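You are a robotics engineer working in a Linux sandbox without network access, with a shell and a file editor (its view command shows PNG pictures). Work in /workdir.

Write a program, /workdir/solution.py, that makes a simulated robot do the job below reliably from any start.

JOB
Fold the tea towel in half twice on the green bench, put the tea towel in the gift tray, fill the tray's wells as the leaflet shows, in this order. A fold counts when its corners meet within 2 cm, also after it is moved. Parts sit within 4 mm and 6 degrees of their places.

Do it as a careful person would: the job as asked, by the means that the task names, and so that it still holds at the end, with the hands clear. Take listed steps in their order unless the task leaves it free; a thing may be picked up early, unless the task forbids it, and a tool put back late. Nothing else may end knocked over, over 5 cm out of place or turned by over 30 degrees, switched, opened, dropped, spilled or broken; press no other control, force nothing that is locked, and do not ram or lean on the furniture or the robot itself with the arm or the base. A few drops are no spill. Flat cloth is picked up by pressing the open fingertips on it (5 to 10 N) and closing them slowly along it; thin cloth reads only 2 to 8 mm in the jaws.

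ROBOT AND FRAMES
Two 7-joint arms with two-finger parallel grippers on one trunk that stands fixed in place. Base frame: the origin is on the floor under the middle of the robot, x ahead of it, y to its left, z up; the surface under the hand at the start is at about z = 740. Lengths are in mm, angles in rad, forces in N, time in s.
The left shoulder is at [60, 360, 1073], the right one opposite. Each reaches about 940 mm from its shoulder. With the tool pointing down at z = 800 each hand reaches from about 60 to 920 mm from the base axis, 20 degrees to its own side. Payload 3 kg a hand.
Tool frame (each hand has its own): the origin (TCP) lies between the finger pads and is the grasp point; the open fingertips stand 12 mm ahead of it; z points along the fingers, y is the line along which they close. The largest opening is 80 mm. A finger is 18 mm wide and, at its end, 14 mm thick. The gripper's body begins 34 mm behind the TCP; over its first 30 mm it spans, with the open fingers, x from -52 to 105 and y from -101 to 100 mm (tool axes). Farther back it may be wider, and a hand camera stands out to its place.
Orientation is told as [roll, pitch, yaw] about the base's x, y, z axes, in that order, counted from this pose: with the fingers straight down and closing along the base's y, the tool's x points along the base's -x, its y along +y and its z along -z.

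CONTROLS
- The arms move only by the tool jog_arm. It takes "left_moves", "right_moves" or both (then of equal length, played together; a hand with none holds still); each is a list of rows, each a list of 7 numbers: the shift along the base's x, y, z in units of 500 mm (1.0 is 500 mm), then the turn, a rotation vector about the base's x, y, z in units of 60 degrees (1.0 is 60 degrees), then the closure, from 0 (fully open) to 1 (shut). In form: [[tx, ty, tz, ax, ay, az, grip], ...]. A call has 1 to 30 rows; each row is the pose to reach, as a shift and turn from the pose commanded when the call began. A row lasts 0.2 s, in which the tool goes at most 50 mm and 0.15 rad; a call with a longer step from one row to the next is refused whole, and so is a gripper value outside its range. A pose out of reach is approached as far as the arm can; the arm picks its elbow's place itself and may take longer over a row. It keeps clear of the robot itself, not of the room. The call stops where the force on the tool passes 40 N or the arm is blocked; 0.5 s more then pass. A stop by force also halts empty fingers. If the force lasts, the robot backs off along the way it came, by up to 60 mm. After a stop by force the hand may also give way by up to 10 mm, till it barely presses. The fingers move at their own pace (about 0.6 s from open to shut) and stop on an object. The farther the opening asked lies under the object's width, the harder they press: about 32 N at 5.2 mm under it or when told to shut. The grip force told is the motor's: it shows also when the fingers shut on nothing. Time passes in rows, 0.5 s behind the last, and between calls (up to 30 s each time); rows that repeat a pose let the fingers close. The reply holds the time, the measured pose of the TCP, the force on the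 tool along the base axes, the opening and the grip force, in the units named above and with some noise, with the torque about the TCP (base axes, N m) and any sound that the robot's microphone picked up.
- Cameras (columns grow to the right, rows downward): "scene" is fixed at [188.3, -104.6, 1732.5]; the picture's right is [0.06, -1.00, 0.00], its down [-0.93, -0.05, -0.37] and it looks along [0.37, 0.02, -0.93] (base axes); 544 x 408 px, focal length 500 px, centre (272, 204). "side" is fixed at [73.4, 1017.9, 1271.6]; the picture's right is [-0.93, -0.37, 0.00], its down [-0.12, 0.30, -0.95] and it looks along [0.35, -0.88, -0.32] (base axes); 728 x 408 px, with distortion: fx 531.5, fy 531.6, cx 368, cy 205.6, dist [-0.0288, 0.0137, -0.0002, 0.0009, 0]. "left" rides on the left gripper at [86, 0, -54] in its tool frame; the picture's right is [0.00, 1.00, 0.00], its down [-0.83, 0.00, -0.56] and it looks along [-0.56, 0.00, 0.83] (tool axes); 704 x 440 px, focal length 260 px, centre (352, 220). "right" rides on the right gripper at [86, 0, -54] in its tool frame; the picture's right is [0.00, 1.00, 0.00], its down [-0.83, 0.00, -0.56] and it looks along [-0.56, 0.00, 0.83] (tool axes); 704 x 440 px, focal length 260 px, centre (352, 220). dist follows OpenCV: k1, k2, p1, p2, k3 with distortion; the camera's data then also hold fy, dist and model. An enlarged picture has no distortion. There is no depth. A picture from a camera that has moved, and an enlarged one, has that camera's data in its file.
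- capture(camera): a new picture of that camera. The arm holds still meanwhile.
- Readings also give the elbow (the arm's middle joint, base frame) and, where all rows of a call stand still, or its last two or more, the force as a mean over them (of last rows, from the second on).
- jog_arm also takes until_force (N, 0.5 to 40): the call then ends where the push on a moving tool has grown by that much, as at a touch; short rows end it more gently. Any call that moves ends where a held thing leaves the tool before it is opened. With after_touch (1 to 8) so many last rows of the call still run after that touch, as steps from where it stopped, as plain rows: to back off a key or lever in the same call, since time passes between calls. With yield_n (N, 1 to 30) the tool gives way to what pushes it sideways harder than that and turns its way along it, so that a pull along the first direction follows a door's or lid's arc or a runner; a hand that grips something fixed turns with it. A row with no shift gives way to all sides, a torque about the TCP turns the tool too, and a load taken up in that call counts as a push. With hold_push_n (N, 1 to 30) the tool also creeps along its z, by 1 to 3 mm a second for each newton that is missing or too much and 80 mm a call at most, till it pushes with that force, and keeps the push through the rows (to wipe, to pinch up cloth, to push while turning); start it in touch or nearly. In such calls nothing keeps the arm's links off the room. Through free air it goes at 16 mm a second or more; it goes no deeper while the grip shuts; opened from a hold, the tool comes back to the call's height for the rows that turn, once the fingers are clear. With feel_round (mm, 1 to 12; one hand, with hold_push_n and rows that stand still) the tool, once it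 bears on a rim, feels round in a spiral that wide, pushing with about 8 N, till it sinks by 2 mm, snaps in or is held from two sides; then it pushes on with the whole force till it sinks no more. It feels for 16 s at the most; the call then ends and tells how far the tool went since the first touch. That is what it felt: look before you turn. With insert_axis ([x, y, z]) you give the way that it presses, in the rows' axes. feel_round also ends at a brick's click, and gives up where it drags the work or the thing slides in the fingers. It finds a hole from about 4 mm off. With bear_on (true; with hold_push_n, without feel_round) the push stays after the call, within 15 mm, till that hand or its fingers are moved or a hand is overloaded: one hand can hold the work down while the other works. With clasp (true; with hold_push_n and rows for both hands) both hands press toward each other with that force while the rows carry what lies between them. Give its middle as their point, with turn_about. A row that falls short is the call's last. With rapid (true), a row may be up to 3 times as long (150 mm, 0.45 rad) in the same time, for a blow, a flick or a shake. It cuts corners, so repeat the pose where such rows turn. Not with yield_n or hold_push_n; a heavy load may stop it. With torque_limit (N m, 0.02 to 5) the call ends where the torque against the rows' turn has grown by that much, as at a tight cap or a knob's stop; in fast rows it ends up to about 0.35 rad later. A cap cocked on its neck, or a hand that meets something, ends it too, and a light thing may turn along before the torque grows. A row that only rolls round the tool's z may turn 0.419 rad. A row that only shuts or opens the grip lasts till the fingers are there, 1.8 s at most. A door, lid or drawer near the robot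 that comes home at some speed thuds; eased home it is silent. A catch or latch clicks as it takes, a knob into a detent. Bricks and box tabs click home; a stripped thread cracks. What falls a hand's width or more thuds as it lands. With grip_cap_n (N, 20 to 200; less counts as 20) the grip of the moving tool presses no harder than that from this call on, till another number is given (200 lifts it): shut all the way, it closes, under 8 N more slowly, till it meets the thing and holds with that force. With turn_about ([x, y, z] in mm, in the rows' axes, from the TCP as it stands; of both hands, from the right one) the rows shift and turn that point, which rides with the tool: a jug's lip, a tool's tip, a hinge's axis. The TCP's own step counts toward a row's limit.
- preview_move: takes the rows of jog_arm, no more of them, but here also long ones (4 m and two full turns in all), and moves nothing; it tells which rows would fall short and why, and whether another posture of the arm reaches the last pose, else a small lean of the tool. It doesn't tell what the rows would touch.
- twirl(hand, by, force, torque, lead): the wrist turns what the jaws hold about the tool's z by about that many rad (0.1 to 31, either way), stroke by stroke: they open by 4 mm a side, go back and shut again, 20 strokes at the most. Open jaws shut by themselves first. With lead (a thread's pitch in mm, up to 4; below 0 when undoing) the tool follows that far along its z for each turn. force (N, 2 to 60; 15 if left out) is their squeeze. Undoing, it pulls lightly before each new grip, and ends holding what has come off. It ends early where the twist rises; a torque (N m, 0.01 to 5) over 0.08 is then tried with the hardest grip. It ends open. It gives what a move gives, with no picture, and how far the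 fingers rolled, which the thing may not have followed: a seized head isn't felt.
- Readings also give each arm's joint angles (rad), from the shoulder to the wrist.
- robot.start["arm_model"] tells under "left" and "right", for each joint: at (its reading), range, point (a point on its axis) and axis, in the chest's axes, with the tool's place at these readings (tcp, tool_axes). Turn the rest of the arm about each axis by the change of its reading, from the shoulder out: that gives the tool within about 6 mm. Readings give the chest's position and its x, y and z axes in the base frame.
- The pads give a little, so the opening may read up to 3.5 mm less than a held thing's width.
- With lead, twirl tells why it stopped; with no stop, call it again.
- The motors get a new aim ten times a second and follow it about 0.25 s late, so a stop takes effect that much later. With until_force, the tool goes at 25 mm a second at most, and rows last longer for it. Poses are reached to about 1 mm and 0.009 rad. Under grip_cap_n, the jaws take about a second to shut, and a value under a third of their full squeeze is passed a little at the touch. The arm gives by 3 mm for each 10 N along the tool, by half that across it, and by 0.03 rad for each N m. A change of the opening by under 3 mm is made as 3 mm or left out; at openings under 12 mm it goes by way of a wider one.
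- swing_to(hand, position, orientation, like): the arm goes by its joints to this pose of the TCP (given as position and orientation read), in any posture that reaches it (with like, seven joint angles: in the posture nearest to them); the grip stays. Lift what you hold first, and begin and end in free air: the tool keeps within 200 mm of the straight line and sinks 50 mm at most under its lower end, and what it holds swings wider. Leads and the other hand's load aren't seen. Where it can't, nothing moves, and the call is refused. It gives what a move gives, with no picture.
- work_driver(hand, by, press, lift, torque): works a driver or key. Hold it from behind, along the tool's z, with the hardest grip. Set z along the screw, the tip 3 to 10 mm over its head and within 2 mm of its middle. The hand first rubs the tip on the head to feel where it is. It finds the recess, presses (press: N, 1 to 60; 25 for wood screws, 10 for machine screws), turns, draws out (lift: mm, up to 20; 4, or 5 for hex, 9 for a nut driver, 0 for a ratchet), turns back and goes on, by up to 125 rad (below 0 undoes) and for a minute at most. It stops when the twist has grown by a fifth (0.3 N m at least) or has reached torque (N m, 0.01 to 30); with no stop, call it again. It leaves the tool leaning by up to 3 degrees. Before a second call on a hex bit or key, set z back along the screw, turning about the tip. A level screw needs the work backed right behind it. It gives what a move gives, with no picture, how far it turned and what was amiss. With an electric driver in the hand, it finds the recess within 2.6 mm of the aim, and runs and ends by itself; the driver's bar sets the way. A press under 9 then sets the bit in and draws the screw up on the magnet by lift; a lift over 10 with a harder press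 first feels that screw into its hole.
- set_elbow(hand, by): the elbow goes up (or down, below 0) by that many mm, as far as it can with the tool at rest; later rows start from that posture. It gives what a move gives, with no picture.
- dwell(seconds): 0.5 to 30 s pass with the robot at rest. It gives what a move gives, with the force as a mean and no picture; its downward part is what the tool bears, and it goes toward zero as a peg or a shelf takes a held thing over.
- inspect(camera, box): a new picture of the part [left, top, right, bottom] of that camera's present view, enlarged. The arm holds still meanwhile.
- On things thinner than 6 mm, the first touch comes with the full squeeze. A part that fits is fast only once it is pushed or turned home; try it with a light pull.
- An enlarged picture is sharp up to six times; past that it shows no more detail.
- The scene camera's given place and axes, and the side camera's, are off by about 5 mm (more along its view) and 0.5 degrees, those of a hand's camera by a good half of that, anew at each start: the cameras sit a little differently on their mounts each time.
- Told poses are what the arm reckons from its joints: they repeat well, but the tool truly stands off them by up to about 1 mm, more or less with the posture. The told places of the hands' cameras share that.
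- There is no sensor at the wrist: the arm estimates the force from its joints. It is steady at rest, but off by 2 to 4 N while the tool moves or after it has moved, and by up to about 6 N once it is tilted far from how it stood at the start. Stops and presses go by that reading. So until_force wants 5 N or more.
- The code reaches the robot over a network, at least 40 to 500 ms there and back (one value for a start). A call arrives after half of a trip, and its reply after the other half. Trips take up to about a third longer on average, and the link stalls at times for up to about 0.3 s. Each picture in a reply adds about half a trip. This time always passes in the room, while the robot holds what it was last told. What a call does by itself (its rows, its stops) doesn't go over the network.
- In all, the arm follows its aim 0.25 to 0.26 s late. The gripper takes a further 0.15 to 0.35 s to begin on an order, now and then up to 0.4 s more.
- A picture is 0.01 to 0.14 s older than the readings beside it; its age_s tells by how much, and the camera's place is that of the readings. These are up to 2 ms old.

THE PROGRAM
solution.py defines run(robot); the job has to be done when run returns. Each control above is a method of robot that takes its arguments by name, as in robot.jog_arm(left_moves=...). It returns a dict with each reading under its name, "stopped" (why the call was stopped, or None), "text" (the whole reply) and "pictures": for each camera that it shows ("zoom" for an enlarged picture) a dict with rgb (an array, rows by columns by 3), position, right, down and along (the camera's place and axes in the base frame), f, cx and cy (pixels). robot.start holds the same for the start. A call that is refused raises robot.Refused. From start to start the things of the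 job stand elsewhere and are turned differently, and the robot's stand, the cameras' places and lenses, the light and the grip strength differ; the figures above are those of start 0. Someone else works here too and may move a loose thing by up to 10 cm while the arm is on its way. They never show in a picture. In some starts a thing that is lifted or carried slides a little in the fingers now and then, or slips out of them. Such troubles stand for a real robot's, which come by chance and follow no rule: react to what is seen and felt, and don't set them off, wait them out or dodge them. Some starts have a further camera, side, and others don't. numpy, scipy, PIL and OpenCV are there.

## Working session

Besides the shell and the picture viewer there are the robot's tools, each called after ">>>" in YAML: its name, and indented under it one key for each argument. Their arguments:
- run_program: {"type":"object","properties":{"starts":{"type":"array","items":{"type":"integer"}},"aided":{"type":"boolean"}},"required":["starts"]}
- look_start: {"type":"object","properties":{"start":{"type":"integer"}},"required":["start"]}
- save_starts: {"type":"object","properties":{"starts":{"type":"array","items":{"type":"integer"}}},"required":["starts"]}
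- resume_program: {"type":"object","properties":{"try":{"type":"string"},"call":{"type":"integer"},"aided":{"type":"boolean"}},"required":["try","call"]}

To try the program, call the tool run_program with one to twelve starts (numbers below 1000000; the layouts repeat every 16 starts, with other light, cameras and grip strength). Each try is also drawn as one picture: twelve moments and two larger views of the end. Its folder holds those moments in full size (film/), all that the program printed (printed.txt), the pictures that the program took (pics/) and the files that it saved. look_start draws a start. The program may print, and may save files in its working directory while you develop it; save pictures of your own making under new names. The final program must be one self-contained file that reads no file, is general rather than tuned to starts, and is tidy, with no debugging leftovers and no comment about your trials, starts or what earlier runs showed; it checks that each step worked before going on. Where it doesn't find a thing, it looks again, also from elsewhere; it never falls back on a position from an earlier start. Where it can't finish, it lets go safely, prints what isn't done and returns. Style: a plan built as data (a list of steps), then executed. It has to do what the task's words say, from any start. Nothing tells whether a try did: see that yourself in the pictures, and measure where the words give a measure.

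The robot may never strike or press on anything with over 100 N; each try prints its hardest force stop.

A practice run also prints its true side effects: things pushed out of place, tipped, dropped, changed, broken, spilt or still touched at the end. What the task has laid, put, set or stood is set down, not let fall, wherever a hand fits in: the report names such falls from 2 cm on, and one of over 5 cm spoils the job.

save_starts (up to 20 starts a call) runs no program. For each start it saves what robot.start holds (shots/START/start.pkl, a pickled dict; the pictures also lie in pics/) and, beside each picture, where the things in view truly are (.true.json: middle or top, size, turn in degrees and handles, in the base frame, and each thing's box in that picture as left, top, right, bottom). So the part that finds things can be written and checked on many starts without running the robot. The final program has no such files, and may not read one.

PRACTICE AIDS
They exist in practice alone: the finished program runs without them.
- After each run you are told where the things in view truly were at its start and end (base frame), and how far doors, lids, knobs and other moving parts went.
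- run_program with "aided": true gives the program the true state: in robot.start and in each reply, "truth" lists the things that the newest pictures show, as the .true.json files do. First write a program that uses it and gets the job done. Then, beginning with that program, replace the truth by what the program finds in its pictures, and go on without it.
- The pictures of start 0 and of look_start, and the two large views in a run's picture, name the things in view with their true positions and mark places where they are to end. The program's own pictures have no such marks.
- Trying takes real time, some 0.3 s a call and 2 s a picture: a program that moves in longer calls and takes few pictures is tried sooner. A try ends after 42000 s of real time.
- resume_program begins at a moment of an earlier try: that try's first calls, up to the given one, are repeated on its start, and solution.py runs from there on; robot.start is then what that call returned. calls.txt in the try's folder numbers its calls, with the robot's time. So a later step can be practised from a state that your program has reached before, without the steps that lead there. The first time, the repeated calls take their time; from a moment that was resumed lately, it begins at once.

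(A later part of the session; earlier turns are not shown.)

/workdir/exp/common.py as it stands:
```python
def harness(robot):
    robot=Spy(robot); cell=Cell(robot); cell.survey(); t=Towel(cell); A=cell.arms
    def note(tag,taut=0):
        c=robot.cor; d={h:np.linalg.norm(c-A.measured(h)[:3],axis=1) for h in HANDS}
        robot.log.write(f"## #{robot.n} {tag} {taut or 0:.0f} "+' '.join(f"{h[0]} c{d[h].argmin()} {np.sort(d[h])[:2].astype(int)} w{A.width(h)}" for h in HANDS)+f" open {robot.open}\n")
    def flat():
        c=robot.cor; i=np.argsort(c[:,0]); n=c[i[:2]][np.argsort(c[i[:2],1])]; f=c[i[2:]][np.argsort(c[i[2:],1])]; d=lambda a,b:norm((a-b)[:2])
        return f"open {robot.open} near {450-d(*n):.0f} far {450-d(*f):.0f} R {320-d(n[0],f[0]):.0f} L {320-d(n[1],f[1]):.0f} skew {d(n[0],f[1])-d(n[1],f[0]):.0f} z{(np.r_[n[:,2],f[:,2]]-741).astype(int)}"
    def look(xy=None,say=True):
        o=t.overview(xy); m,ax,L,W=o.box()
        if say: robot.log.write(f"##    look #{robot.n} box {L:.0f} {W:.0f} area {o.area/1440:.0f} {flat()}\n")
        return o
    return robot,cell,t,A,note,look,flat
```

View /workdir/v/a.png

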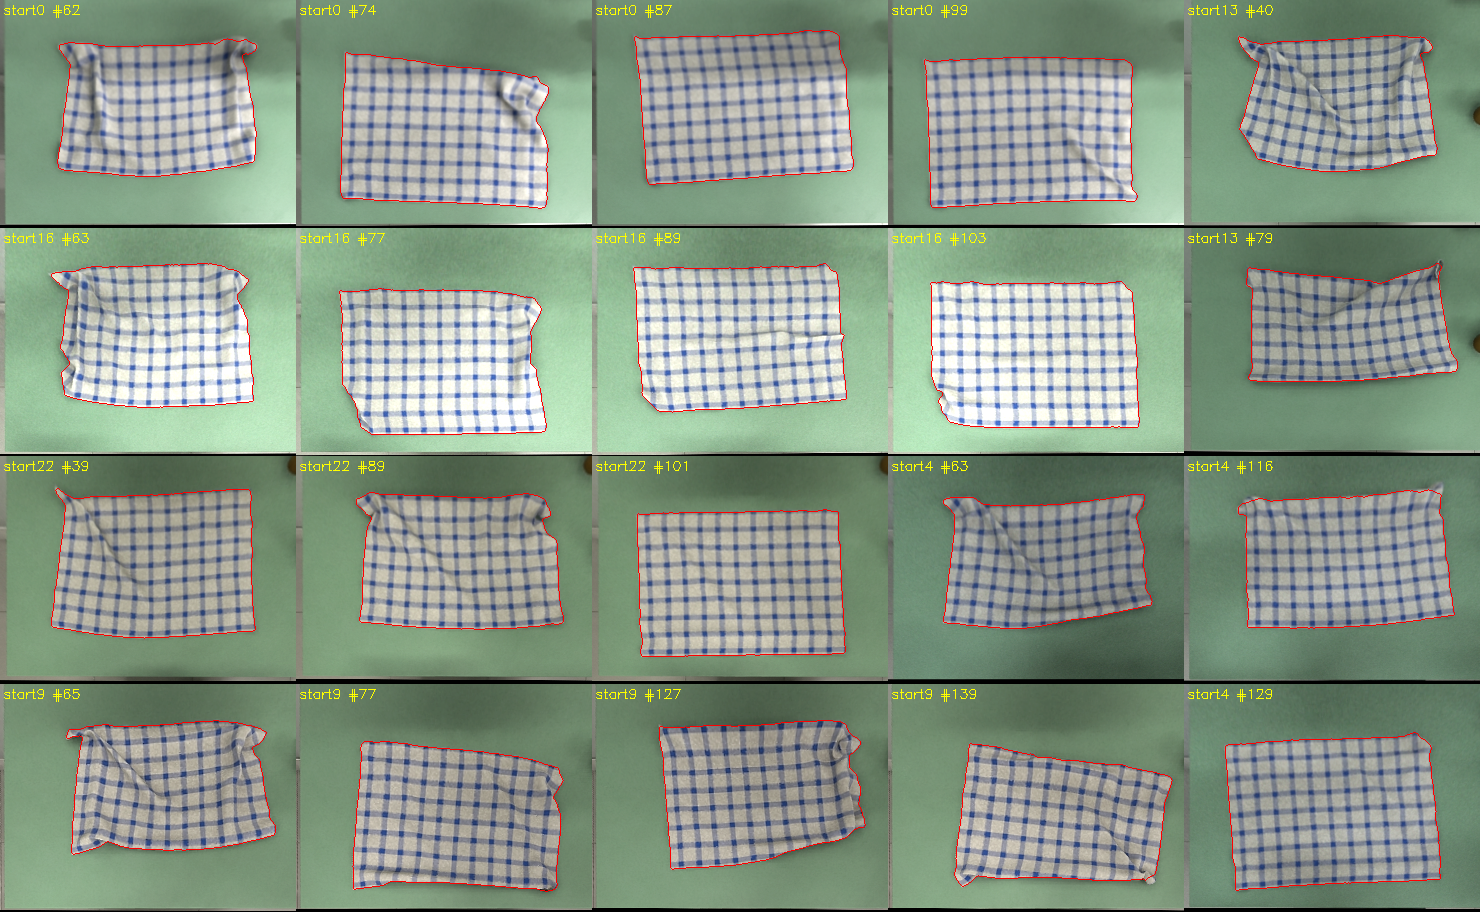

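```bash
cd /workdir && ls -la src exp && cat mk.sh && cat src/a_base.py
```

```text
exp:
total 100
drwxr-xr-x  2 agent agent 4096 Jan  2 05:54 .
drwxr-xr-x 10 agent agent 4096 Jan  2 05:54 ..
-rw-r--r--  1 agent agent 1011 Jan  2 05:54 common.py
-rw-r--r--  1 agent agent 1659 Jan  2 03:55 dbg.py
-rw-r--r--  1 agent agent  778 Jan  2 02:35 e1.py
-rw-r--r--  1 agent agent 1437 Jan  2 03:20 e10.py
-rw-r--r--  1 agent agent 1002 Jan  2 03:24 e11.py
-rw-r--r--  1 agent agent  695 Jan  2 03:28 e12.py
-rw-r--r--  1 agent agent  771 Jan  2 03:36 e13.py
-rw-r--r--  1 agent agent  815 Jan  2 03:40 e14.py
-rw-r--r--  1 agent agent 1485 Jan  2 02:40 e2.py
-rw-r--r--  1 agent agent 1497 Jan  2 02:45 e3.py
-rw-r--r--  1 agent agent  896 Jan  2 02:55 e4.py
-rw-r--r--  1 agent agent  608 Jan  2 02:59 e5.py
-rw-r--r--  1 agent agent  834 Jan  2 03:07 e6.py
-rw-r--r--  1 agent agent  886 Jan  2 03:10 e7.py
-rw-r--r--  1 agent agent  789 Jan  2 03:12 e8.py
-rw-r--r--  1 agent agent 1129 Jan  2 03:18 e9.py
-rw-r--r--  1 agent agent 6121 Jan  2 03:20 lib.py
-rw-r--r--  1 agent agent 1078 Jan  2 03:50 s1.py
-rw-r--r--  1 agent agent  425 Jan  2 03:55 t1.py
-rw-r--r--  1 agent agent 2184 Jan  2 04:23 t2.py
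-rw-r--r--  1 agent agent  895 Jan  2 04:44 t3.py
-rw-r--r--  1 agent agent 1794 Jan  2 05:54 t4.py

src:
total 48
drwxr-xr-x  2 agent agent  4096 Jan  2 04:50 .
drwxr-xr-x 10 agent agent  4096 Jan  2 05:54 ..
-rw-r--r--  1 agent agent  6928 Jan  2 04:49 a_base.py
-rw-r--r--  1 agent agent  4837 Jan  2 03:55 b_see.py
-rw-r--r--  1 agent agent  4259 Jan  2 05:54 d_cloth.py
-rw-r--r--  1 agent agent  1809 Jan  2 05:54 e_cell.py
-rw-r--r--  1 agent agent 11180 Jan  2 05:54 f_job.py
#!/bin/bash
cd /workdir; cat src/[a-y]_*.py exp/dbg.py exp/common.py exp/$1.py > solution.py; python -m pyflakes solution.py 2>/dev/null || python -m py_compile solution.py; date
"""Fold the tea towel twice, lay it in the gift tray and fill the tray's wells.

Lengths are in mm and angles in rad, in the base frame.  A pose is the vector
[x, y, z, yaw, lean_x, lean_y]: the hand is turned by yaw about the vertical
and its fingers then swing from straight down towards (lean_x, lean_y).
"""
import math
from collections import namedtuple

import cv2
import numpy as np
from scipy import ndimage, optimize
from scipy.spatial.transform import Rotation

HANDS = ('left', 'right')
SHOULDER = {'left': np.array([60.0, 360.0]), 'right': np.array([60.0, -360.0])}
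BENCH = 740.0           # height of the bench top
TOUCH = BENCH + 13      # height of the TCP with the fingertips on the bench
REACH = 765.0           # from the shoulder, fingers straight down on the bench
WRIST_TRAVEL = 2.65     # to either side of its middle
FINGERS_DOWN = np.diag([-1.0, 1.0, -1.0])


class Trouble(Exception):
    """A step did not have the effect that it should have."""


# ---------------------------------------------------------------- geometry

def vec(*values):
    return np.array(values, float)


def norm(v):
    return float(np.linalg.norm(v))


def unit(v):
    return np.asarray(v, float) / max(norm(v), 1e-9)


def heading(angle):
    return vec(math.cos(angle), math.sin(angle))


def angle_of(v):
    return math.atan2(v[1], v[0])


def across(v):
    return vec(-v[1], v[0])


def nearest_turn(angle, to, period=2 * math.pi):
    return angle + period * round((to - angle) / period)


def pose(xy, z, yaw=0.0, lean=(0.0, 0.0)):
    return vec(xy[0], xy[1], z, yaw, lean[0], lean[1])


def shifted(p, dx=0.0, dy=0.0, dz=0.0):
    return p + vec(dx, dy, dz, 0, 0, 0)


def at_height(p, z):
    return shifted(p, dz=z - p[2])


def tool_axes(p):
    turn = Rotation.from_rotvec([p[5], -p[4], 0]) * Rotation.from_rotvec([0, 0, p[3]])
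    return turn.as_matrix() @ FINGERS_DOWN


def read_axes(orientation):
    return Rotation.from_euler('xyz', orientation).as_matrix() @ FINGERS_DOWN


def airborne(hand, xy, z, yaw=0.0):
    """A pose that leans outwards or inwards as far as the arm needs to get there."""
    out = np.asarray(xy, float) - SHOULDER[hand]
    farthest = np.interp(z, [900, 1100, 1250, 1350], [REACH, 735, 665, 595])
    nearest = np.interp(z, [760, 830, 980, 1100], [250, 325, 325, 200])
    lean = (norm(out) - np.clip(norm(out), nearest, farthest)) / 200
    return pose(xy, z, yaw, unit(out) * np.clip(lean, -0.5, 0.7))


def easy_yaw(hand, xy):
    """The yaw that has the wrist in the middle of its travel."""
    return angle_of(np.asarray(xy)[:2] - SHOULDER[hand]) + (-0.785 if hand == 'left' else 0.785)


# ---------------------------------------------------------------- the robot

class Arms:
    """Moves the hands along poses and keeps their latest readings."""

    def __init__(self, robot):
        self.robot = robot
        self.reading = dict(robot.start)
        self.aim = {hand: pose((0, 0), 0) for hand in HANDS}
        self.aim = {hand: self.measured(hand) for hand in HANDS}
        self.opening = {hand: 80.0 if self.width(hand) > 40 else 0.0 for hand in HANDS}

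    def width(self, hand):
        return float(self.reading[hand + '_width'])

    def force(self, hand):
        return np.array(self.reading[hand + '_ft_force'], float)

    def measured(self, hand):
        axes = read_axes(self.reading[hand + '_orientation'])
        lean = unit(axes[:2, 2]) * math.acos(min(1.0, -axes[2, 2]))
        rest = Rotation.from_rotvec([-lean[1], lean[0], 0]).as_matrix() @ axes
        yaw = nearest_turn(angle_of(-rest[:2, 0]), self.aim[hand][3])
        return vec(*self.reading[hand + '_position'], yaw, *lean)

    def jog(self, steps, **options):
        """One call: steps maps a hand to its rows, each a pose and an opening."""
        moves = {}
        for hand, rows in steps.items():
            start = self.aim[hand]
            back = tool_axes(start).T
            moves[hand + '_moves'] = [
                [*map(float, (p[:3] - start[:3]) / 500),
                 *map(float, Rotation.from_matrix(tool_axes(p) @ back).as_rotvec() / (math.pi / 3)),
                 float(np.clip(1 - opening / 80, 0, 1))]
                for p, opening in rows]
        reply = self.robot.jog_arm(**moves, **options)
        self.reading.update(reply)
        cut_short = reply['stopped'] or 'hold_push_n' in options or 'out of reach' in reply['text']
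        for hand, rows in steps.items():
            self.aim[hand], self.opening[hand] = rows[-1][0].copy(), rows[-1][1]
            here = self.measured(hand)
            if 'hold_push_n' in options:
                self.aim[hand] = shifted(here, dz=-0.3 * max(0.0, self.force(hand)[2]))
            elif cut_short or norm(here[:3] - self.aim[hand][:3]) > 8:
                self.aim[hand] = here
        return reply['stopped']

    def move(self, step=45.0, rest=0, opening=None, options=None, **ways):
        """Takes each named hand through its poses, together; tells what stopped them."""
        ways = {hand: [self.aim[hand], *np.atleast_2d(way)] for hand, way in ways.items()}
        rows = {hand: [] for hand in ways}
        for leg in range(1, len(next(iter(ways.values())))):
            spans = [way[leg] - way[leg - 1] for way in ways.values()]
            count = max(math.ceil(max(norm(s[:3]) / step, (abs(s[3]) + norm(s[4:])) / 0.14, 1))
                        for s in spans)
            for hand, span in zip(ways, spans):
                rows[hand] += [ways[hand][leg - 1] + span * (i + 1) / count for i in range(count)]
        for hand in rows:
            width = self.opening[hand] if opening is None else opening
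            rows[hand] = [(p, width) for p in rows[hand] + rows[hand][-1:] * rest]
        while any(rows.values()):
            count = min(30, *(self.rows_in_one_call(hand, rows[hand]) for hand in rows))
            stopped = self.jog({hand: rows[hand][:count] for hand in rows}, **(options or {}))
            if stopped:
                return stopped
            rows = {hand: rows[hand][count:] for hand in rows}
            if any(r and norm(r[0][0][:3] - self.aim[hand][:3]) > 49 for hand, r in rows.items()):
                return 'out of reach'
        return None

    def rows_in_one_call(self, hand, rows):
        turned = [abs(p[3] - self.aim[hand][3]) > 2.6 for p, _ in rows]
        return turned.index(True) if any(turned) else len(rows)

    def go(self, within=12.0, **how):
        """A move that has to arrive."""
        stopped = self.move(**how)
        for hand in HANDS:
            if hand in how:
                miss = norm(self.measured(hand)[:3] - np.atleast_2d(how[hand])[-1][:3])
                if miss > within:
                    raise Trouble(f'the {hand} hand stayed {miss:.0f} mm short: {stopped}')

    def set_jaws(self, opening, *hands, **options):
        self.jog({hand: [(self.aim[hand], opening)] for hand in hands}, **options)
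```

```bash
cd /workdir && cat src/b_see.py src/d_cloth.py src/e_cell.py
```

```text
# ---------------------------------------------------------------- pictures

class Picture:
    """A hand camera's picture, with colours measured against the bench's green."""

    def __init__(self, data, opening=80.0, cast=None):
        self.position = np.array(data['position'], float)
        self.axes = np.array([data['right'], data['down'], data['along']], float)
        self.f, self.centre = float(data['f']), vec(data['cx'], data['cy'])
        self.rgb = np.asarray(data['rgb'])[..., :3]
        red, green, blue = np.log(cv2.GaussianBlur(self.rgb.astype(np.float32), (0, 0), 0.7) + 5).T
        self.colours = np.stack([(red + green + blue) / 3, green - (red + blue) / 2, blue - red]).T.copy()
        bench = (np.abs(self.colours[..., 1] - 0.21) < 0.08) & (np.abs(self.colours[..., 2] + 0.05) < 0.25)
        if cast is None or bench.mean() > 0.15:
            cast = np.median(self.colours[bench], axis=0) - vec(0, 0.21, 0) if bench.any() else vec(4.6, 0, 0)
        self.cast = cast
        self.colours -= cast.astype(np.float32)
        rows, columns = np.indices(self.rgb.shape[:2])
        side, low = np.abs(columns - self.centre[0]) / self.f, (rows - self.centre[1]) / self.f
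        fingers = (low > 0.27) & (side > opening / 200 - 0.04) & (side < opening / 200 + 0.8 * low)
        self.clear = (~fingers & (low < 0.78)).astype(np.float32)

    def pixels(self, points):
        seen = (np.asarray(points, float) - self.position) @ self.axes.T
        return self.centre + self.f * seen[..., :2] / np.maximum(seen[..., 2:], 1e-3)

    def on_level(self, pixels, z):
        rays = (np.asarray(pixels, float) - self.centre) / self.f @ self.axes[:2] + self.axes[2]
        return (self.position + rays * (z - self.position[2]) / rays[..., 2:])[..., :2]

    def sample(self, xy, z):
        """Lightness, greenness, blueness and visibility at a 2-d array of places."""
        points = np.concatenate([xy, np.broadcast_to(z, xy.shape[:-1])[..., None]], axis=-1)
        at = np.clip(self.pixels(points) - 0.5, -9999, 9999).astype(np.float32)
        colours = cv2.remap(self.colours, at, None, cv2.INTER_LINEAR)
        return (*colours.transpose(2, 0, 1), cv2.remap(self.clear, at, None, cv2.INTER_LINEAR) > 0.99)


class TopView:
    """A picture redrawn as seen from straight above, on one level."""

    def __init__(self, picture, low, high, z=BENCH + 2, step=2.0):
        self.low, self.step = np.asarray(low, float), step
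        self.xy = np.stack(np.meshgrid(np.arange(low[0], high[0], step),
                                       np.arange(low[1], high[1], step), indexing='ij'), axis=-1)
        self.light, self.green, self.blue, self.seen = picture.sample(self.xy, z)

    def disc(self, radius):
        size = 2 * max(1, round(radius / self.step)) + 1
        return cv2.getStructuringElement(cv2.MORPH_ELLIPSE, (size, size))

    def grow(self, mask, by):
        change = cv2.dilate if by > 0 else cv2.erode
        return change(mask.astype(np.uint8), self.disc(abs(by))) > 0

    def at(self, layer, xy):
        index = np.round((np.asarray(xy) - self.low) / self.step).astype(int)
        index = np.clip(index, 0, np.array(layer.shape) - 1)
        return layer[index[..., 0], index[..., 1]]

    def bench(self):
        return self.seen & (np.abs(self.green - 0.21) < 0.09) & (np.abs(self.blue) < 0.2)

    def towel(self):
        """The largest patch that is not green and is crossed by blue stripes."""
        plain = self.seen & (self.green < 0.105) & (self.blue > -0.4)
        white = ndimage.minimum_filter(np.where(plain, self.blue, 9), round(30 / self.step))
        stripes = plain & (self.blue > 0.06) & (self.blue > white + 0.14) & (white < 0.08)
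        stripes = self.grow(self.grow(stripes, -1), 1)
        woven = self.grow(self.grow(stripes, 32), -8)
        patches, count = ndimage.label(self.grow(self.grow(plain & woven, -2), 2))
        if not count:
            return patches > 0
        best = np.argmax(ndimage.sum(stripes, patches, range(1, count + 1))) + 1
        return ndimage.binary_fill_holes(self.grow(self.grow(patches == best, 4), -4))


def find_bench(pictures):
    """The x of the bench's near edge and the y of its left and right edges."""
    views = [TopView(p, (100, -1000), (1000, 1000), BENCH, 4.0) for p in pictures]
    patches, count = ndimage.label(views[0].grow(np.any([v.bench() for v in views], axis=0), -4))
    if not count:
        raise Trouble('the green bench is not in view')
    top = patches == np.argmax(np.bincount(patches.ravel())[1:]) + 1
    x, y = views[0].xy[:, 0, 0], views[0].xy[0, :, 1]
    near = np.median(x[top.argmax(axis=0)][top.any(axis=0)]) + 8
    front = top[(x > near + 20) & (x < near + 250)]
    return near, np.median(y[::-1][front[:, ::-1].argmax(axis=1)]) - 4, np.median(y[front.argmax(axis=1)]) + 2


# ---------------------------------------------------------------- the towel's outline

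LONG, SHORT = 450.0, 320.0      # the towel's sides
CHECK = 40.0                    # from stripe to stripe


class Outline:
    """The towel's silhouette on the bench."""

    def __init__(self, view):
        self.view, self.mask = view, view.towel()
        self.points = view.xy[self.mask]
        if len(self.points) * view.step ** 2 < 1200:
            raise Trouble('the towel is not in view')
        self.area = len(self.points) * view.step ** 2
        self.depth = ndimage.distance_transform_edt(self.mask) * view.step
        self.middle = self.points.mean(axis=0)

    def thickest(self):
        score = self.depth[self.mask] - 0.3 * np.linalg.norm(self.points - self.middle, axis=1)
        return self.points[np.argmax(score)]

    def tip(self, outwards, around=None, within=90.0):
        """The sharp point that reaches farthest outwards, and the way into the cloth from it."""
        disc = self.view.disc(40).astype(np.float32)
        angle = 2 * math.pi * cv2.filter2D(self.mask.astype(np.float32), -1, disc / disc.sum())
        rim = self.mask & (self.depth < 1.5 * self.view.step)
        if around is not None:
            rim &= np.linalg.norm(self.view.xy - around, axis=-1) < within
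        if rim.sum() < 10:
            raise Trouble('no corner of the towel is where it should lie')
        score = self.view.xy[rim] @ outwards - 70 * np.maximum(angle[rim], 1.2) - 25 * angle[rim]
        tip = self.view.xy[rim][np.argmax(score)]
        close = self.points[np.linalg.norm(self.points - tip, axis=1) < 70]
        return tip, unit(close.mean(axis=0) - tip)

    def fill(self, tip, radius=45.0):
        """The angle that the cloth takes up around a tip."""
        close = np.linalg.norm(self.points - tip, axis=1) < radius
        return 2 * close.sum() * self.view.step ** 2 / radius ** 2

    def room_for_fingers(self, wish, closing, opening):
        """The place nearest to the wished one that has both fingertips on the cloth."""
        ends = (opening / 2 + 5) * closing
        margin = np.minimum(self.view.at(self.depth, self.points + ends),
                            self.view.at(self.depth, self.points - ends))
        cost = np.linalg.norm(self.points - wish, axis=1) + 6 * np.maximum(0, 11 - margin)
        return self.points[np.argmin(cost)]

    def cross_section(self, spot, direction):
        """The middle and half the width of the cloth along a line through spot."""
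        steps = np.arange(70.0)
        runs = [np.argmin(np.append(self.view.at(self.mask, spot + side * steps[:, None] * direction), False))
                for side in (1, -1)]
        return spot + direction * np.clip((runs[0] - runs[1]) / 2, -15, 15), sum(runs) / 2

    def weave(self, spot, radius=50.0):
        """The direction of the stripes around a spot, up to a quarter turn."""
        offsets = self.view.xy - spot
        weights = np.exp(-2 * (offsets ** 2).sum(axis=-1) / radius ** 2) * (self.depth > 4)
        close = weights > 0.02
        if close.sum() < 50:
            raise Trouble('the towel does not lie as expected')
        blue = weights[close] * (self.view.blue[close] - np.average(self.view.blue[close], weights=weights[close]))
        angles = np.arange(90) * math.pi / 90
        waves = np.exp(2j * math.pi / CHECK * offsets[close] @ [np.cos(angles), np.sin(angles)])
        return angles[np.argmax(np.abs(blue @ waves).reshape(2, 45).sum(axis=0))]

    def straight(self, a, b, slack=14.0):
        """Whether the outline runs straight from a to b."""
        line = a + (b - a) * np.linspace(0.1, 0.9, 20)[:, None]
        inwards = across(unit(b - a))
        inwards *= math.copysign(slack, inwards @ (self.middle - a))
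        return self.view.at(self.mask, line + inwards).all() and not self.view.at(self.mask, line - inwards).any()

    def box(self):
        """Middle, long axis (pointing left), length and width of the box around it."""
        middle, (a, b), degrees = cv2.minAreaRect(self.points.astype(np.float32))
        angle = math.radians(degrees) + (0 if a >= b else math.pi / 2)
        return vec(*middle), heading(nearest_turn(angle, math.pi / 2, math.pi)), max(a, b), min(a, b)


# ---------------------------------------------------------------- the job

OUTWARDS = {'left': vec(0, 1), 'right': vec(0, -1)}


class Cell:
    """The robot at its bench: what is known of the place, and how to look at it."""

    def __init__(self, robot):
        self.robot, self.arms = robot, Arms(robot)
        self.cast = {hand: None for hand in HANDS}
        self.near = self.left_edge = self.right_edge = None

    def picture(self, hand):
        data = self.robot.capture(camera=hand)['pictures'][hand]
        picture = Picture(data, self.arms.width(hand), self.cast[hand])
        self.cast[hand] = picture.cast
        return picture

    def rest_pose(self, hand):
        return pose((420, 520 if hand == 'left' else -330), 1080)

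    def viewpoint(self, hand, xy, height, yaw=0.0, ahead=0.3):
        """A pose with the camera at this height over the bench and xy well in view."""
        at = np.asarray(xy) + (86 - ahead * height) * heading(yaw)
        return airborne(hand, at, BENCH + height - 54, yaw)

    def travel(self, opening=None, **targets):
        """Takes the hands up, over and down to their poses."""
        ways = {}
        for hand, target in targets.items():
            here = self.arms.aim[hand]
            z = max(min(here[2], 1000), min(target[2], 1000), BENCH + 100)
            ways[hand] = [at_height(here, max(z, here[2])), at_height(target, max(z, target[2])), target]
        self.arms.go(rest=1, opening=opening, **ways)

    def survey(self):
        self.arms.go(left=pose((370, 450), 1150, 0, (-0.12, 0)),
                     right=pose((370, -170), 1150, 0, (-0.12, 0)), opening=80, rest=1)
        pictures = [self.picture(hand) for hand in HANDS]
        self.near, self.left_edge, self.right_edge = find_bench(pictures)
        return pictures
```

```bash
cd /workdir && cat src/f_job.py && cat exp/dbg.py exp/common.py exp/t4.py
```

```text
# Where to pinch, the line along which the fingers close, their opening, the way in which
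# the cloth leads from there to the other hand, and whether the fingertips stand on it.
Pinch = namedtuple('Pinch', 'spot closing opening lead on_cloth', defaults=[True])


class Towel:
    """Spreading and folding; the towel is always laid by drawing it along as it comes down."""

    def __init__(self, cell):
        self.cell, self.arms = cell, cell.arms
        self.lay_ends = {-1: cell.near + 67, 1: cell.near + 365}
        reach = SHOULDER['right'][1] + math.sqrt(835 ** 2 - (self.lay_ends[1] - SHOULDER['right'][0]) ** 2)
        self.right_y = np.clip(reach - 50, cell.left_edge - 690, cell.left_edge - 530)
        self.middle = vec(cell.near + 220, self.right_y + LONG / 2)

    # -- looking

    def outline(self, hand, step=2.0):
        cell = self.cell
        return Outline(TopView(cell.picture(hand), (cell.near - 20, cell.right_edge),
                               (cell.near + 560, cell.left_edge + 20), step=step))

    def overview(self, xy=None):
        cell = self.cell
        targets = {'left': cell.viewpoint('left', self.middle if xy is None else xy, 420, ahead=0.45)}
        if self.arms.opening['right'] > 0:
            targets['right'] = cell.rest_pose('right')
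        cell.travel(**targets)
        return self.outline('left')

    def close_look(self, places, yaws):
        cell = self.cell
        cell.travel(**{hand: cell.viewpoint(hand, xy, 200, yaws[hand]) for hand, xy in places.items()})
        return {hand: self.outline(hand, 1.5) for hand in places}

    # -- the hands on the cloth

    def stance(self, hand, pinch, turn=0.0):
        """The pose for a pinch, leaning only about the line along which the fingers close."""
        out = pinch.spot - SHOULDER[hand]
        side = across(pinch.closing) * math.copysign(1, across(pinch.closing) @ out)
        lean = min(0.55, max(0.0, norm(out) - REACH) / 170 / max(0.2, side @ unit(out)))
        easy = easy_yaw(hand, pinch.spot)
        if lean > 0.22:
            yaw = nearest_turn(angle_of(-side), easy)
        else:
            yaw = nearest_turn(angle_of(side), easy - turn / 2, math.pi)
        return pose(pinch.spot, TOUCH + 5, yaw, side * lean)

    def press(self, strokes, push=7.0, settle=5):
        """With the fingertips pressed down, takes each hand through its shifts and openings."""
        rows = {}
        for hand, stroke in strokes.items():
            start = self.arms.aim[hand]
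            rows[hand] = [(start, self.arms.opening[hand])] * settle
            rows[hand] += [(shifted(start, *shift), opening) for shift, opening in stroke]
        return self.arms.jog(rows, hold_push_n=push)

    def pinch(self, pinches, rise=0.0, slack=0.0):
        """Pinches the cloth up; tells for each hand the yaw that has it leading inwards."""
        stances, yaws = {}, {}
        for hand, pinch in pinches.items():
            turn = nearest_turn(angle_of(-OUTWARDS[hand]) - angle_of(pinch.lead), 0)
            stances[hand] = shifted(self.stance(hand, pinch, turn), dz=rise if pinch.on_cloth else 0)
            easy = easy_yaw(hand, self.middle + OUTWARDS[hand] * LONG / 2)
            yaws[hand] = np.clip(stances[hand][3] + turn, easy - WRIST_TRAVEL + 0.5, easy + WRIST_TRAVEL - 0.5)
            self.arms.opening[hand] = pinch.opening
        self.cell.travel(**stances)
        strokes = {hand: [(pinch.lead * slack * shift, pinch.opening * part)
                          for shift, part in [(0.33, 1), (0.67, 1), (1, 1), (1, 0.5), (1, 0)][0 if slack else 3:]]
                   for hand, pinch in pinches.items() if pinch.on_cloth}
        if strokes:
            self.press(strokes, settle=5 + round(rise / 3))
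        for hand in pinches.keys() - strokes.keys():
            self.arms.move(step=2, **{hand: shifted(stances[hand], dz=-3.7)})
            self.arms.set_jaws(0, hand)
        if not all(1.5 < self.arms.width(hand) < 20 for hand in pinches):
            raise Trouble('the towel is not between the fingers')
        return yaws

    def check_hold(self, *hands):
        for hand in hands:
            if self.arms.width(hand) < 0.6:
                raise Trouble(f'the towel has slipped out of the {hand} hand')

    def lift(self, starts):
        rises = {}
        for hand, start in starts.items():
            here = self.arms.aim[hand]
            rises[hand] = airborne(hand, here[:2], (here[2] + start[2]) / 2, here[3])
        self.arms.go(step=40, rest=2, within=25, **{hand: [rises[hand], starts[hand]] for hand in starts})
        self.check_hold(*starts)

    def path(self, hand, end, way, length, drag):
        """The poses that lay hanging cloth of this length behind the hand."""
        profile = [(length + drag, length + 20), (length, length - 30), (length / 2, length / 2 - 18),
                   (35, 24), (0, 9)]
        return [airborne(hand, end[:2] - way * back, TOUCH + high, end[3]) for back, high in profile]

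    def lay(self, ends, way, length, drag=70.0):
        """Lifts the towel clear and lays it, moving along way, until the hands are at ends."""
        paths = {hand: self.path(hand, end, way, length, drag) for hand, end in ends.items()}
        self.lift({hand: path[0] for hand, path in paths.items()})
        self.arms.go(step=30, **{hand: path[1:] for hand, path in paths.items()})
        self.check_hold(*ends)

    def stretch_and_lay(self, yaws, way, inset, longest):
        """Pulls the hanging towel taut between the hands and lays it across the bench."""
        arms = self.arms
        span = np.clip(norm(arms.aim['left'][:2] - arms.aim['right'][:2]) - 15, 300, longest - 15)
        ends = {'right': pose((self.lay_ends[way], self.right_y + inset), 0, yaws['right']),
                'left': pose((self.lay_ends[way], self.right_y + inset + span), 0, yaws['left'])}
        self.lift({hand: self.path(hand, end, vec(way, 0), SHORT - 20, 50)[0] for hand, end in ends.items()})
        arms.move(step=10, options={'until_force': 5.5}, left=shifted(arms.aim['left'], dy=longest - span))
        self.check_hold(*HANDS)
        taut = arms.aim['left'][1] - arms.aim['right'][1]
        ends['left'][1] = ends['right'][1] + 0.96 * taut
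        arms.go(step=30, **{hand: self.path(hand, end, vec(way, 0), SHORT - 20, 50) for hand, end in ends.items()})
        self.check_hold(*HANDS)
        return taut

    def let_go(self, *hands):
        """Opens just above the bench and rises."""
        arms = self.arms
        hands = [hand for hand in hands if arms.opening[hand] < 80]
        if hands:
            arms.move(**{hand: at_height(arms.aim[hand], max(arms.aim[hand][2], TOUCH + 7)) for hand in hands})
            arms.set_jaws(80, *hands)
            arms.move(**{hand: shifted(arms.aim[hand], dz=50) for hand in hands})

    def smooth_out(self, slide):
        """Both hands press down, open their pleats and stroke them out to the sides."""
        away = unit(self.arms.aim['left'][:2] - self.arms.aim['right'][:2])
        self.press({hand: [(side * away * s, 40.0) for s in np.linspace(0, slide, 7)]
                    for hand, side in zip(HANDS, (1, -1))}, push=5.0)
        self.arms.move(**{hand: shifted(self.arms.aim[hand], dz=50) for hand in HANDS})
        self.arms.opening.update(left=80.0, right=80.0)

    # -- spreading

    def take_tips(self, tips, rise=0.0):
        """Gathers each tip from both sides, after a close look at it."""
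        looks = {hand: nearest_turn(angle_of(inwards), easy_yaw(hand, tip), math.pi)
                 for hand, (tip, inwards) in tips.items()}
        outlines = self.close_look({hand: tip + 15 * inwards for hand, (tip, inwards) in tips.items()}, looks)
        pinches = {}
        for hand, (tip, inwards) in tips.items():
            tip, inwards = outlines[hand].tip(-inwards, tip, 45)
            spot, half = outlines[hand].cross_section(tip + 40 * inwards, across(inwards))
            if half >= 28:
                pinches[hand] = Pinch(spot, across(inwards), np.clip(2 * half - 22, 42, 80), inwards)
            else:
                pinches[hand] = Pinch(spot - 10 * inwards, across(inwards), 79.0, inwards, False)
        return self.pinch(pinches, rise)

    def take_hem(self, corners, gather=False, inset=42):
        """Pinches a straight edge near both of its ends."""
        along = unit(corners['left'][0] - corners['right'][0])
        normal = across(along) * math.copysign(1, across(along) @ corners['left'][1])
        looks = {hand: nearest_turn(angle_of(normal), easy_yaw(hand, tip), math.pi)
                 for hand, (tip, _) in corners.items()}
        outlines = self.close_look({hand: tip + 40 * inwards for hand, (tip, inwards) in corners.items()}, looks)
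        pinches = {}
        for hand, (tip, inwards) in corners.items():
            lead = along * (1 if hand == 'right' else -1)
            tip, inwards = outlines[hand].tip(-inwards, tip, 45)
            if gather:
                spot, half = outlines[hand].cross_section(tip + 36 * inwards, across(inwards))
                pinches[hand] = Pinch(spot, across(inwards), 44.0, lead)
            else:
                spot = outlines[hand].room_for_fingers(tip + inset * lead + 20 * normal, lead, 44)
                pinches[hand] = Pinch(spot, lead, 44.0, lead)
        return self.pinch(pinches, slack=0.0 if gather else 22.0)

    def draw_diagonal(self, tip, rise):
        """Hung from one tip, the towel ends in the opposite corner; it is stretched between the two."""
        yaws = self.take_tips({'left': tip}, rise)
        end = pose((self.middle[0], self.right_y + 490), 0, yaws['left'])
        self.lay({'left': end}, vec(0, 1), 490, 40)
        self.cell.travel(right=self.cell.viewpoint('right', end[:2] - vec(0, 420), 300, 0.8))
        yaws.update(self.take_tips({'right': self.outline('right').tip(vec(0, -1))}))
        return self.stretch_and_lay(yaws, -1, 0, 510)

    def upper_corner(self, outline):
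        """Of the corners that the diagonal lay shows, the one whose stripes run on over the middle."""
        corners = [outline.tip(unit(vec(1, 0) + 0.5 * OUTWARDS[hand])) for hand in HANDS]
        upper = outline.weave(vec(self.lay_ends[-1] + 95, (corners[0][0][1] + corners[1][0][1]) / 2))
        unlike = [abs(nearest_turn(outline.weave(tip + 55 * inwards) - upper, 0, math.pi / 2))
                  for tip, inwards in corners]
        return corners[int(np.argmin([max(u, 0.14) - 1e-4 * c[0][0] for u, c in zip(unlike, corners)]))]

    def turn_open(self, outline, corner):
        """Turns the upper corner over like a page and lays the towel from its long edge."""
        if corner[0][1] > self.right_y + 240:
            tips, yaws = {'left': corner}, {'right': self.arms.aim['right'][3]}
            far_end = self.arms.aim['right'][:2] - vec(0, 35)
        else:
            tips, yaws = {'right': corner, 'left': outline.tip(vec(0, 1))}, {}
            far_end = tips['left'][0]
            self.let_go('right')
        if norm(far_end - corner[0]) < 395:
            return None
        yaws.update(self.take_tips(tips))
        return self.stretch_and_lay(yaws, 1, 20, 420)

import traceback
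class Spy:
    """development only: logs every call"""
    def __init__(s,robot):
        s.r=robot; s.start=robot.start; s.n=0; s.log=open('log.txt','w'); s.cor=None; s.T={}; s.note(robot.start,'start')
    def note(s,l,name):
        f=lambda v:'['+' '.join(f'{x:.0f}' for x in v)+']'
        st=[x.name for x in traceback.extract_stack()[4:-2] if x.name not in('jog','move','go','call','run','picture','<lambda>')]
        t=f"{s.n} {name} {'>'.join(st[-3:])}"
        if 'time' in l: t+=f" t={l['time']:.0f} {l['stopped'] or ''}"+''.join(f" | {h[0]} {f(l[h+'_position'])} F{f(l[h+'_ft_force'])} w{l[h+'_width']}" for h in ('left','right'))
        if 'out of reach' in l.get('text',''): t+=' REACH '+' '.join(x for x in l['text'].split('\n') if 'out of reach' in x)[:200]
        tt={}
        for th in l.get('truth',[]) or []:
            tt.setdefault(th['name'],[]).append(th)
            if th['name']=='tea towel':
                c=np.array(th['own_corners'])
                if s.cor is None or np.abs(c-s.cor).max()>1: t+='\n      '+' '.join(f(x) for x in c)+f" open {th['lies_open']} top {th['top_z']}"
                s.cor=c; s.open=th['lies_open']
        s.T.update(tt)
        s.log.write(t+'\n'); s.log.flush()
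    def __getattr__(s,name):
        def call(**k):
            s.n+=1; l=getattr(s.r,name)(**k); s.note(l,name); return l
        return call
    def say(s,tag):
        c=s.cor
        t=f"#{s.n} {tag} open {s.open} z{c[:,2].astype(int)-740} sides {[round(norm(c[i]-c[(i+1)%4])) for i in range(4)]} diag {round(norm(c[0]-c[2]))} {round(norm(c[1]-c[3]))}"
        print(t); s.log.write(t+'\n'); s.log.flush()
def harness(robot):
    robot=Spy(robot); cell=Cell(robot); cell.survey(); t=Towel(cell); A=cell.arms
    def note(tag,taut=0):
        c=robot.cor; d={h:np.linalg.norm(c-A.measured(h)[:3],axis=1) for h in HANDS}
        robot.log.write(f"## #{robot.n} {tag} {taut or 0:.0f} "+' '.join(f"{h[0]} c{d[h].argmin()} {np.sort(d[h])[:2].astype(int)} w{A.width(h)}" for h in HANDS)+f" open {robot.open}\n")
    def flat():
        c=robot.cor; i=np.argsort(c[:,0]); n=c[i[:2]][np.argsort(c[i[:2],1])]; f=c[i[2:]][np.argsort(c[i[2:],1])]; d=lambda a,b:norm((a-b)[:2])
        return f"open {robot.open} near {450-d(*n):.0f} far {450-d(*f):.0f} R {320-d(n[0],f[0]):.0f} L {320-d(n[1],f[1]):.0f} skew {d(n[0],f[1])-d(n[1],f[0]):.0f} z{(np.r_[n[:,2],f[:,2]]-741).astype(int)}"
    def look(xy=None,say=True):
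        o=t.overview(xy); m,ax,L,W=o.box()
        if say: robot.log.write(f"##    look #{robot.n} box {L:.0f} {W:.0f} area {o.area/1440:.0f} {flat()}\n")
        return o
    return robot,cell,t,A,note,look,flat
def run(robot):
    robot,cell,t,A,note,look,flat=harness(robot)
    def best(o):
        tips=[o.tip(heading(a)) for a in np.arange(0,2*math.pi,math.pi/6)]
        return max(tips,key=lambda t:norm(t[0]-o.middle)-70*o.fill(t[0]))
    o=look((cell.near+200,cell.left_edge-420),False); tip=best(o); k0=int(robot.start['left_position'][0]*10); passes=0
    for i in range(4):
        try:
            taut=t.draw_diagonal(tip,6 if i==0 else 0); note('draw',taut); t.let_go('left'); o=look(say=False)
            tip=t.upper_corner(o)
            if taut<470: t.let_go(*HANDS); continue
            taut=t.turn_open(o,tip); note(f'open',taut); t.let_go(*HANDS)
            if taut is None: continue
            way=1
            while passes<3:
                o=look()
                tips={h:o.tip(unit(vec(-way,0)+0.8*OUTWARDS[h])) for h in HANDS}
                a,b=tips['left'][0],tips['right'][0]
                if not(o.area>0.72*144000 and 405<norm(a-b)<475): break
                way=-way; passes+=1; v=k0%2
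                yaws=t.take_hem(tips,gather=v==1)
                note(f'hem v{v} way {way}',t.stretch_and_lay(yaws,way,[62,30][v],[345,420][v])); t.smooth_out([45,25][v])
            else:
                look(); return
            tip=min(tips.values(),key=lambda t:abs(o.fill(t[0])-1.57))
        except Trouble as e:
            note('TROUBLE '+str(e))
            held=[h for h in HANDS if A.opening[h]<5 and A.width(h)>0.6 and A.aim[h][2]>800]
            if held:
                other='left' if held[0]=='right' else 'right'
                t.let_go(other); cell.travel(**{other:cell.rest_pose(other)})
                t.lay({held[0]:pose(t.middle+OUTWARDS[held[0]]*150,0,A.aim[held[0]][3])},OUTWARDS[held[0]],400,0)
            t.let_go(*HANDS); o=look(); tip=best(o)
```

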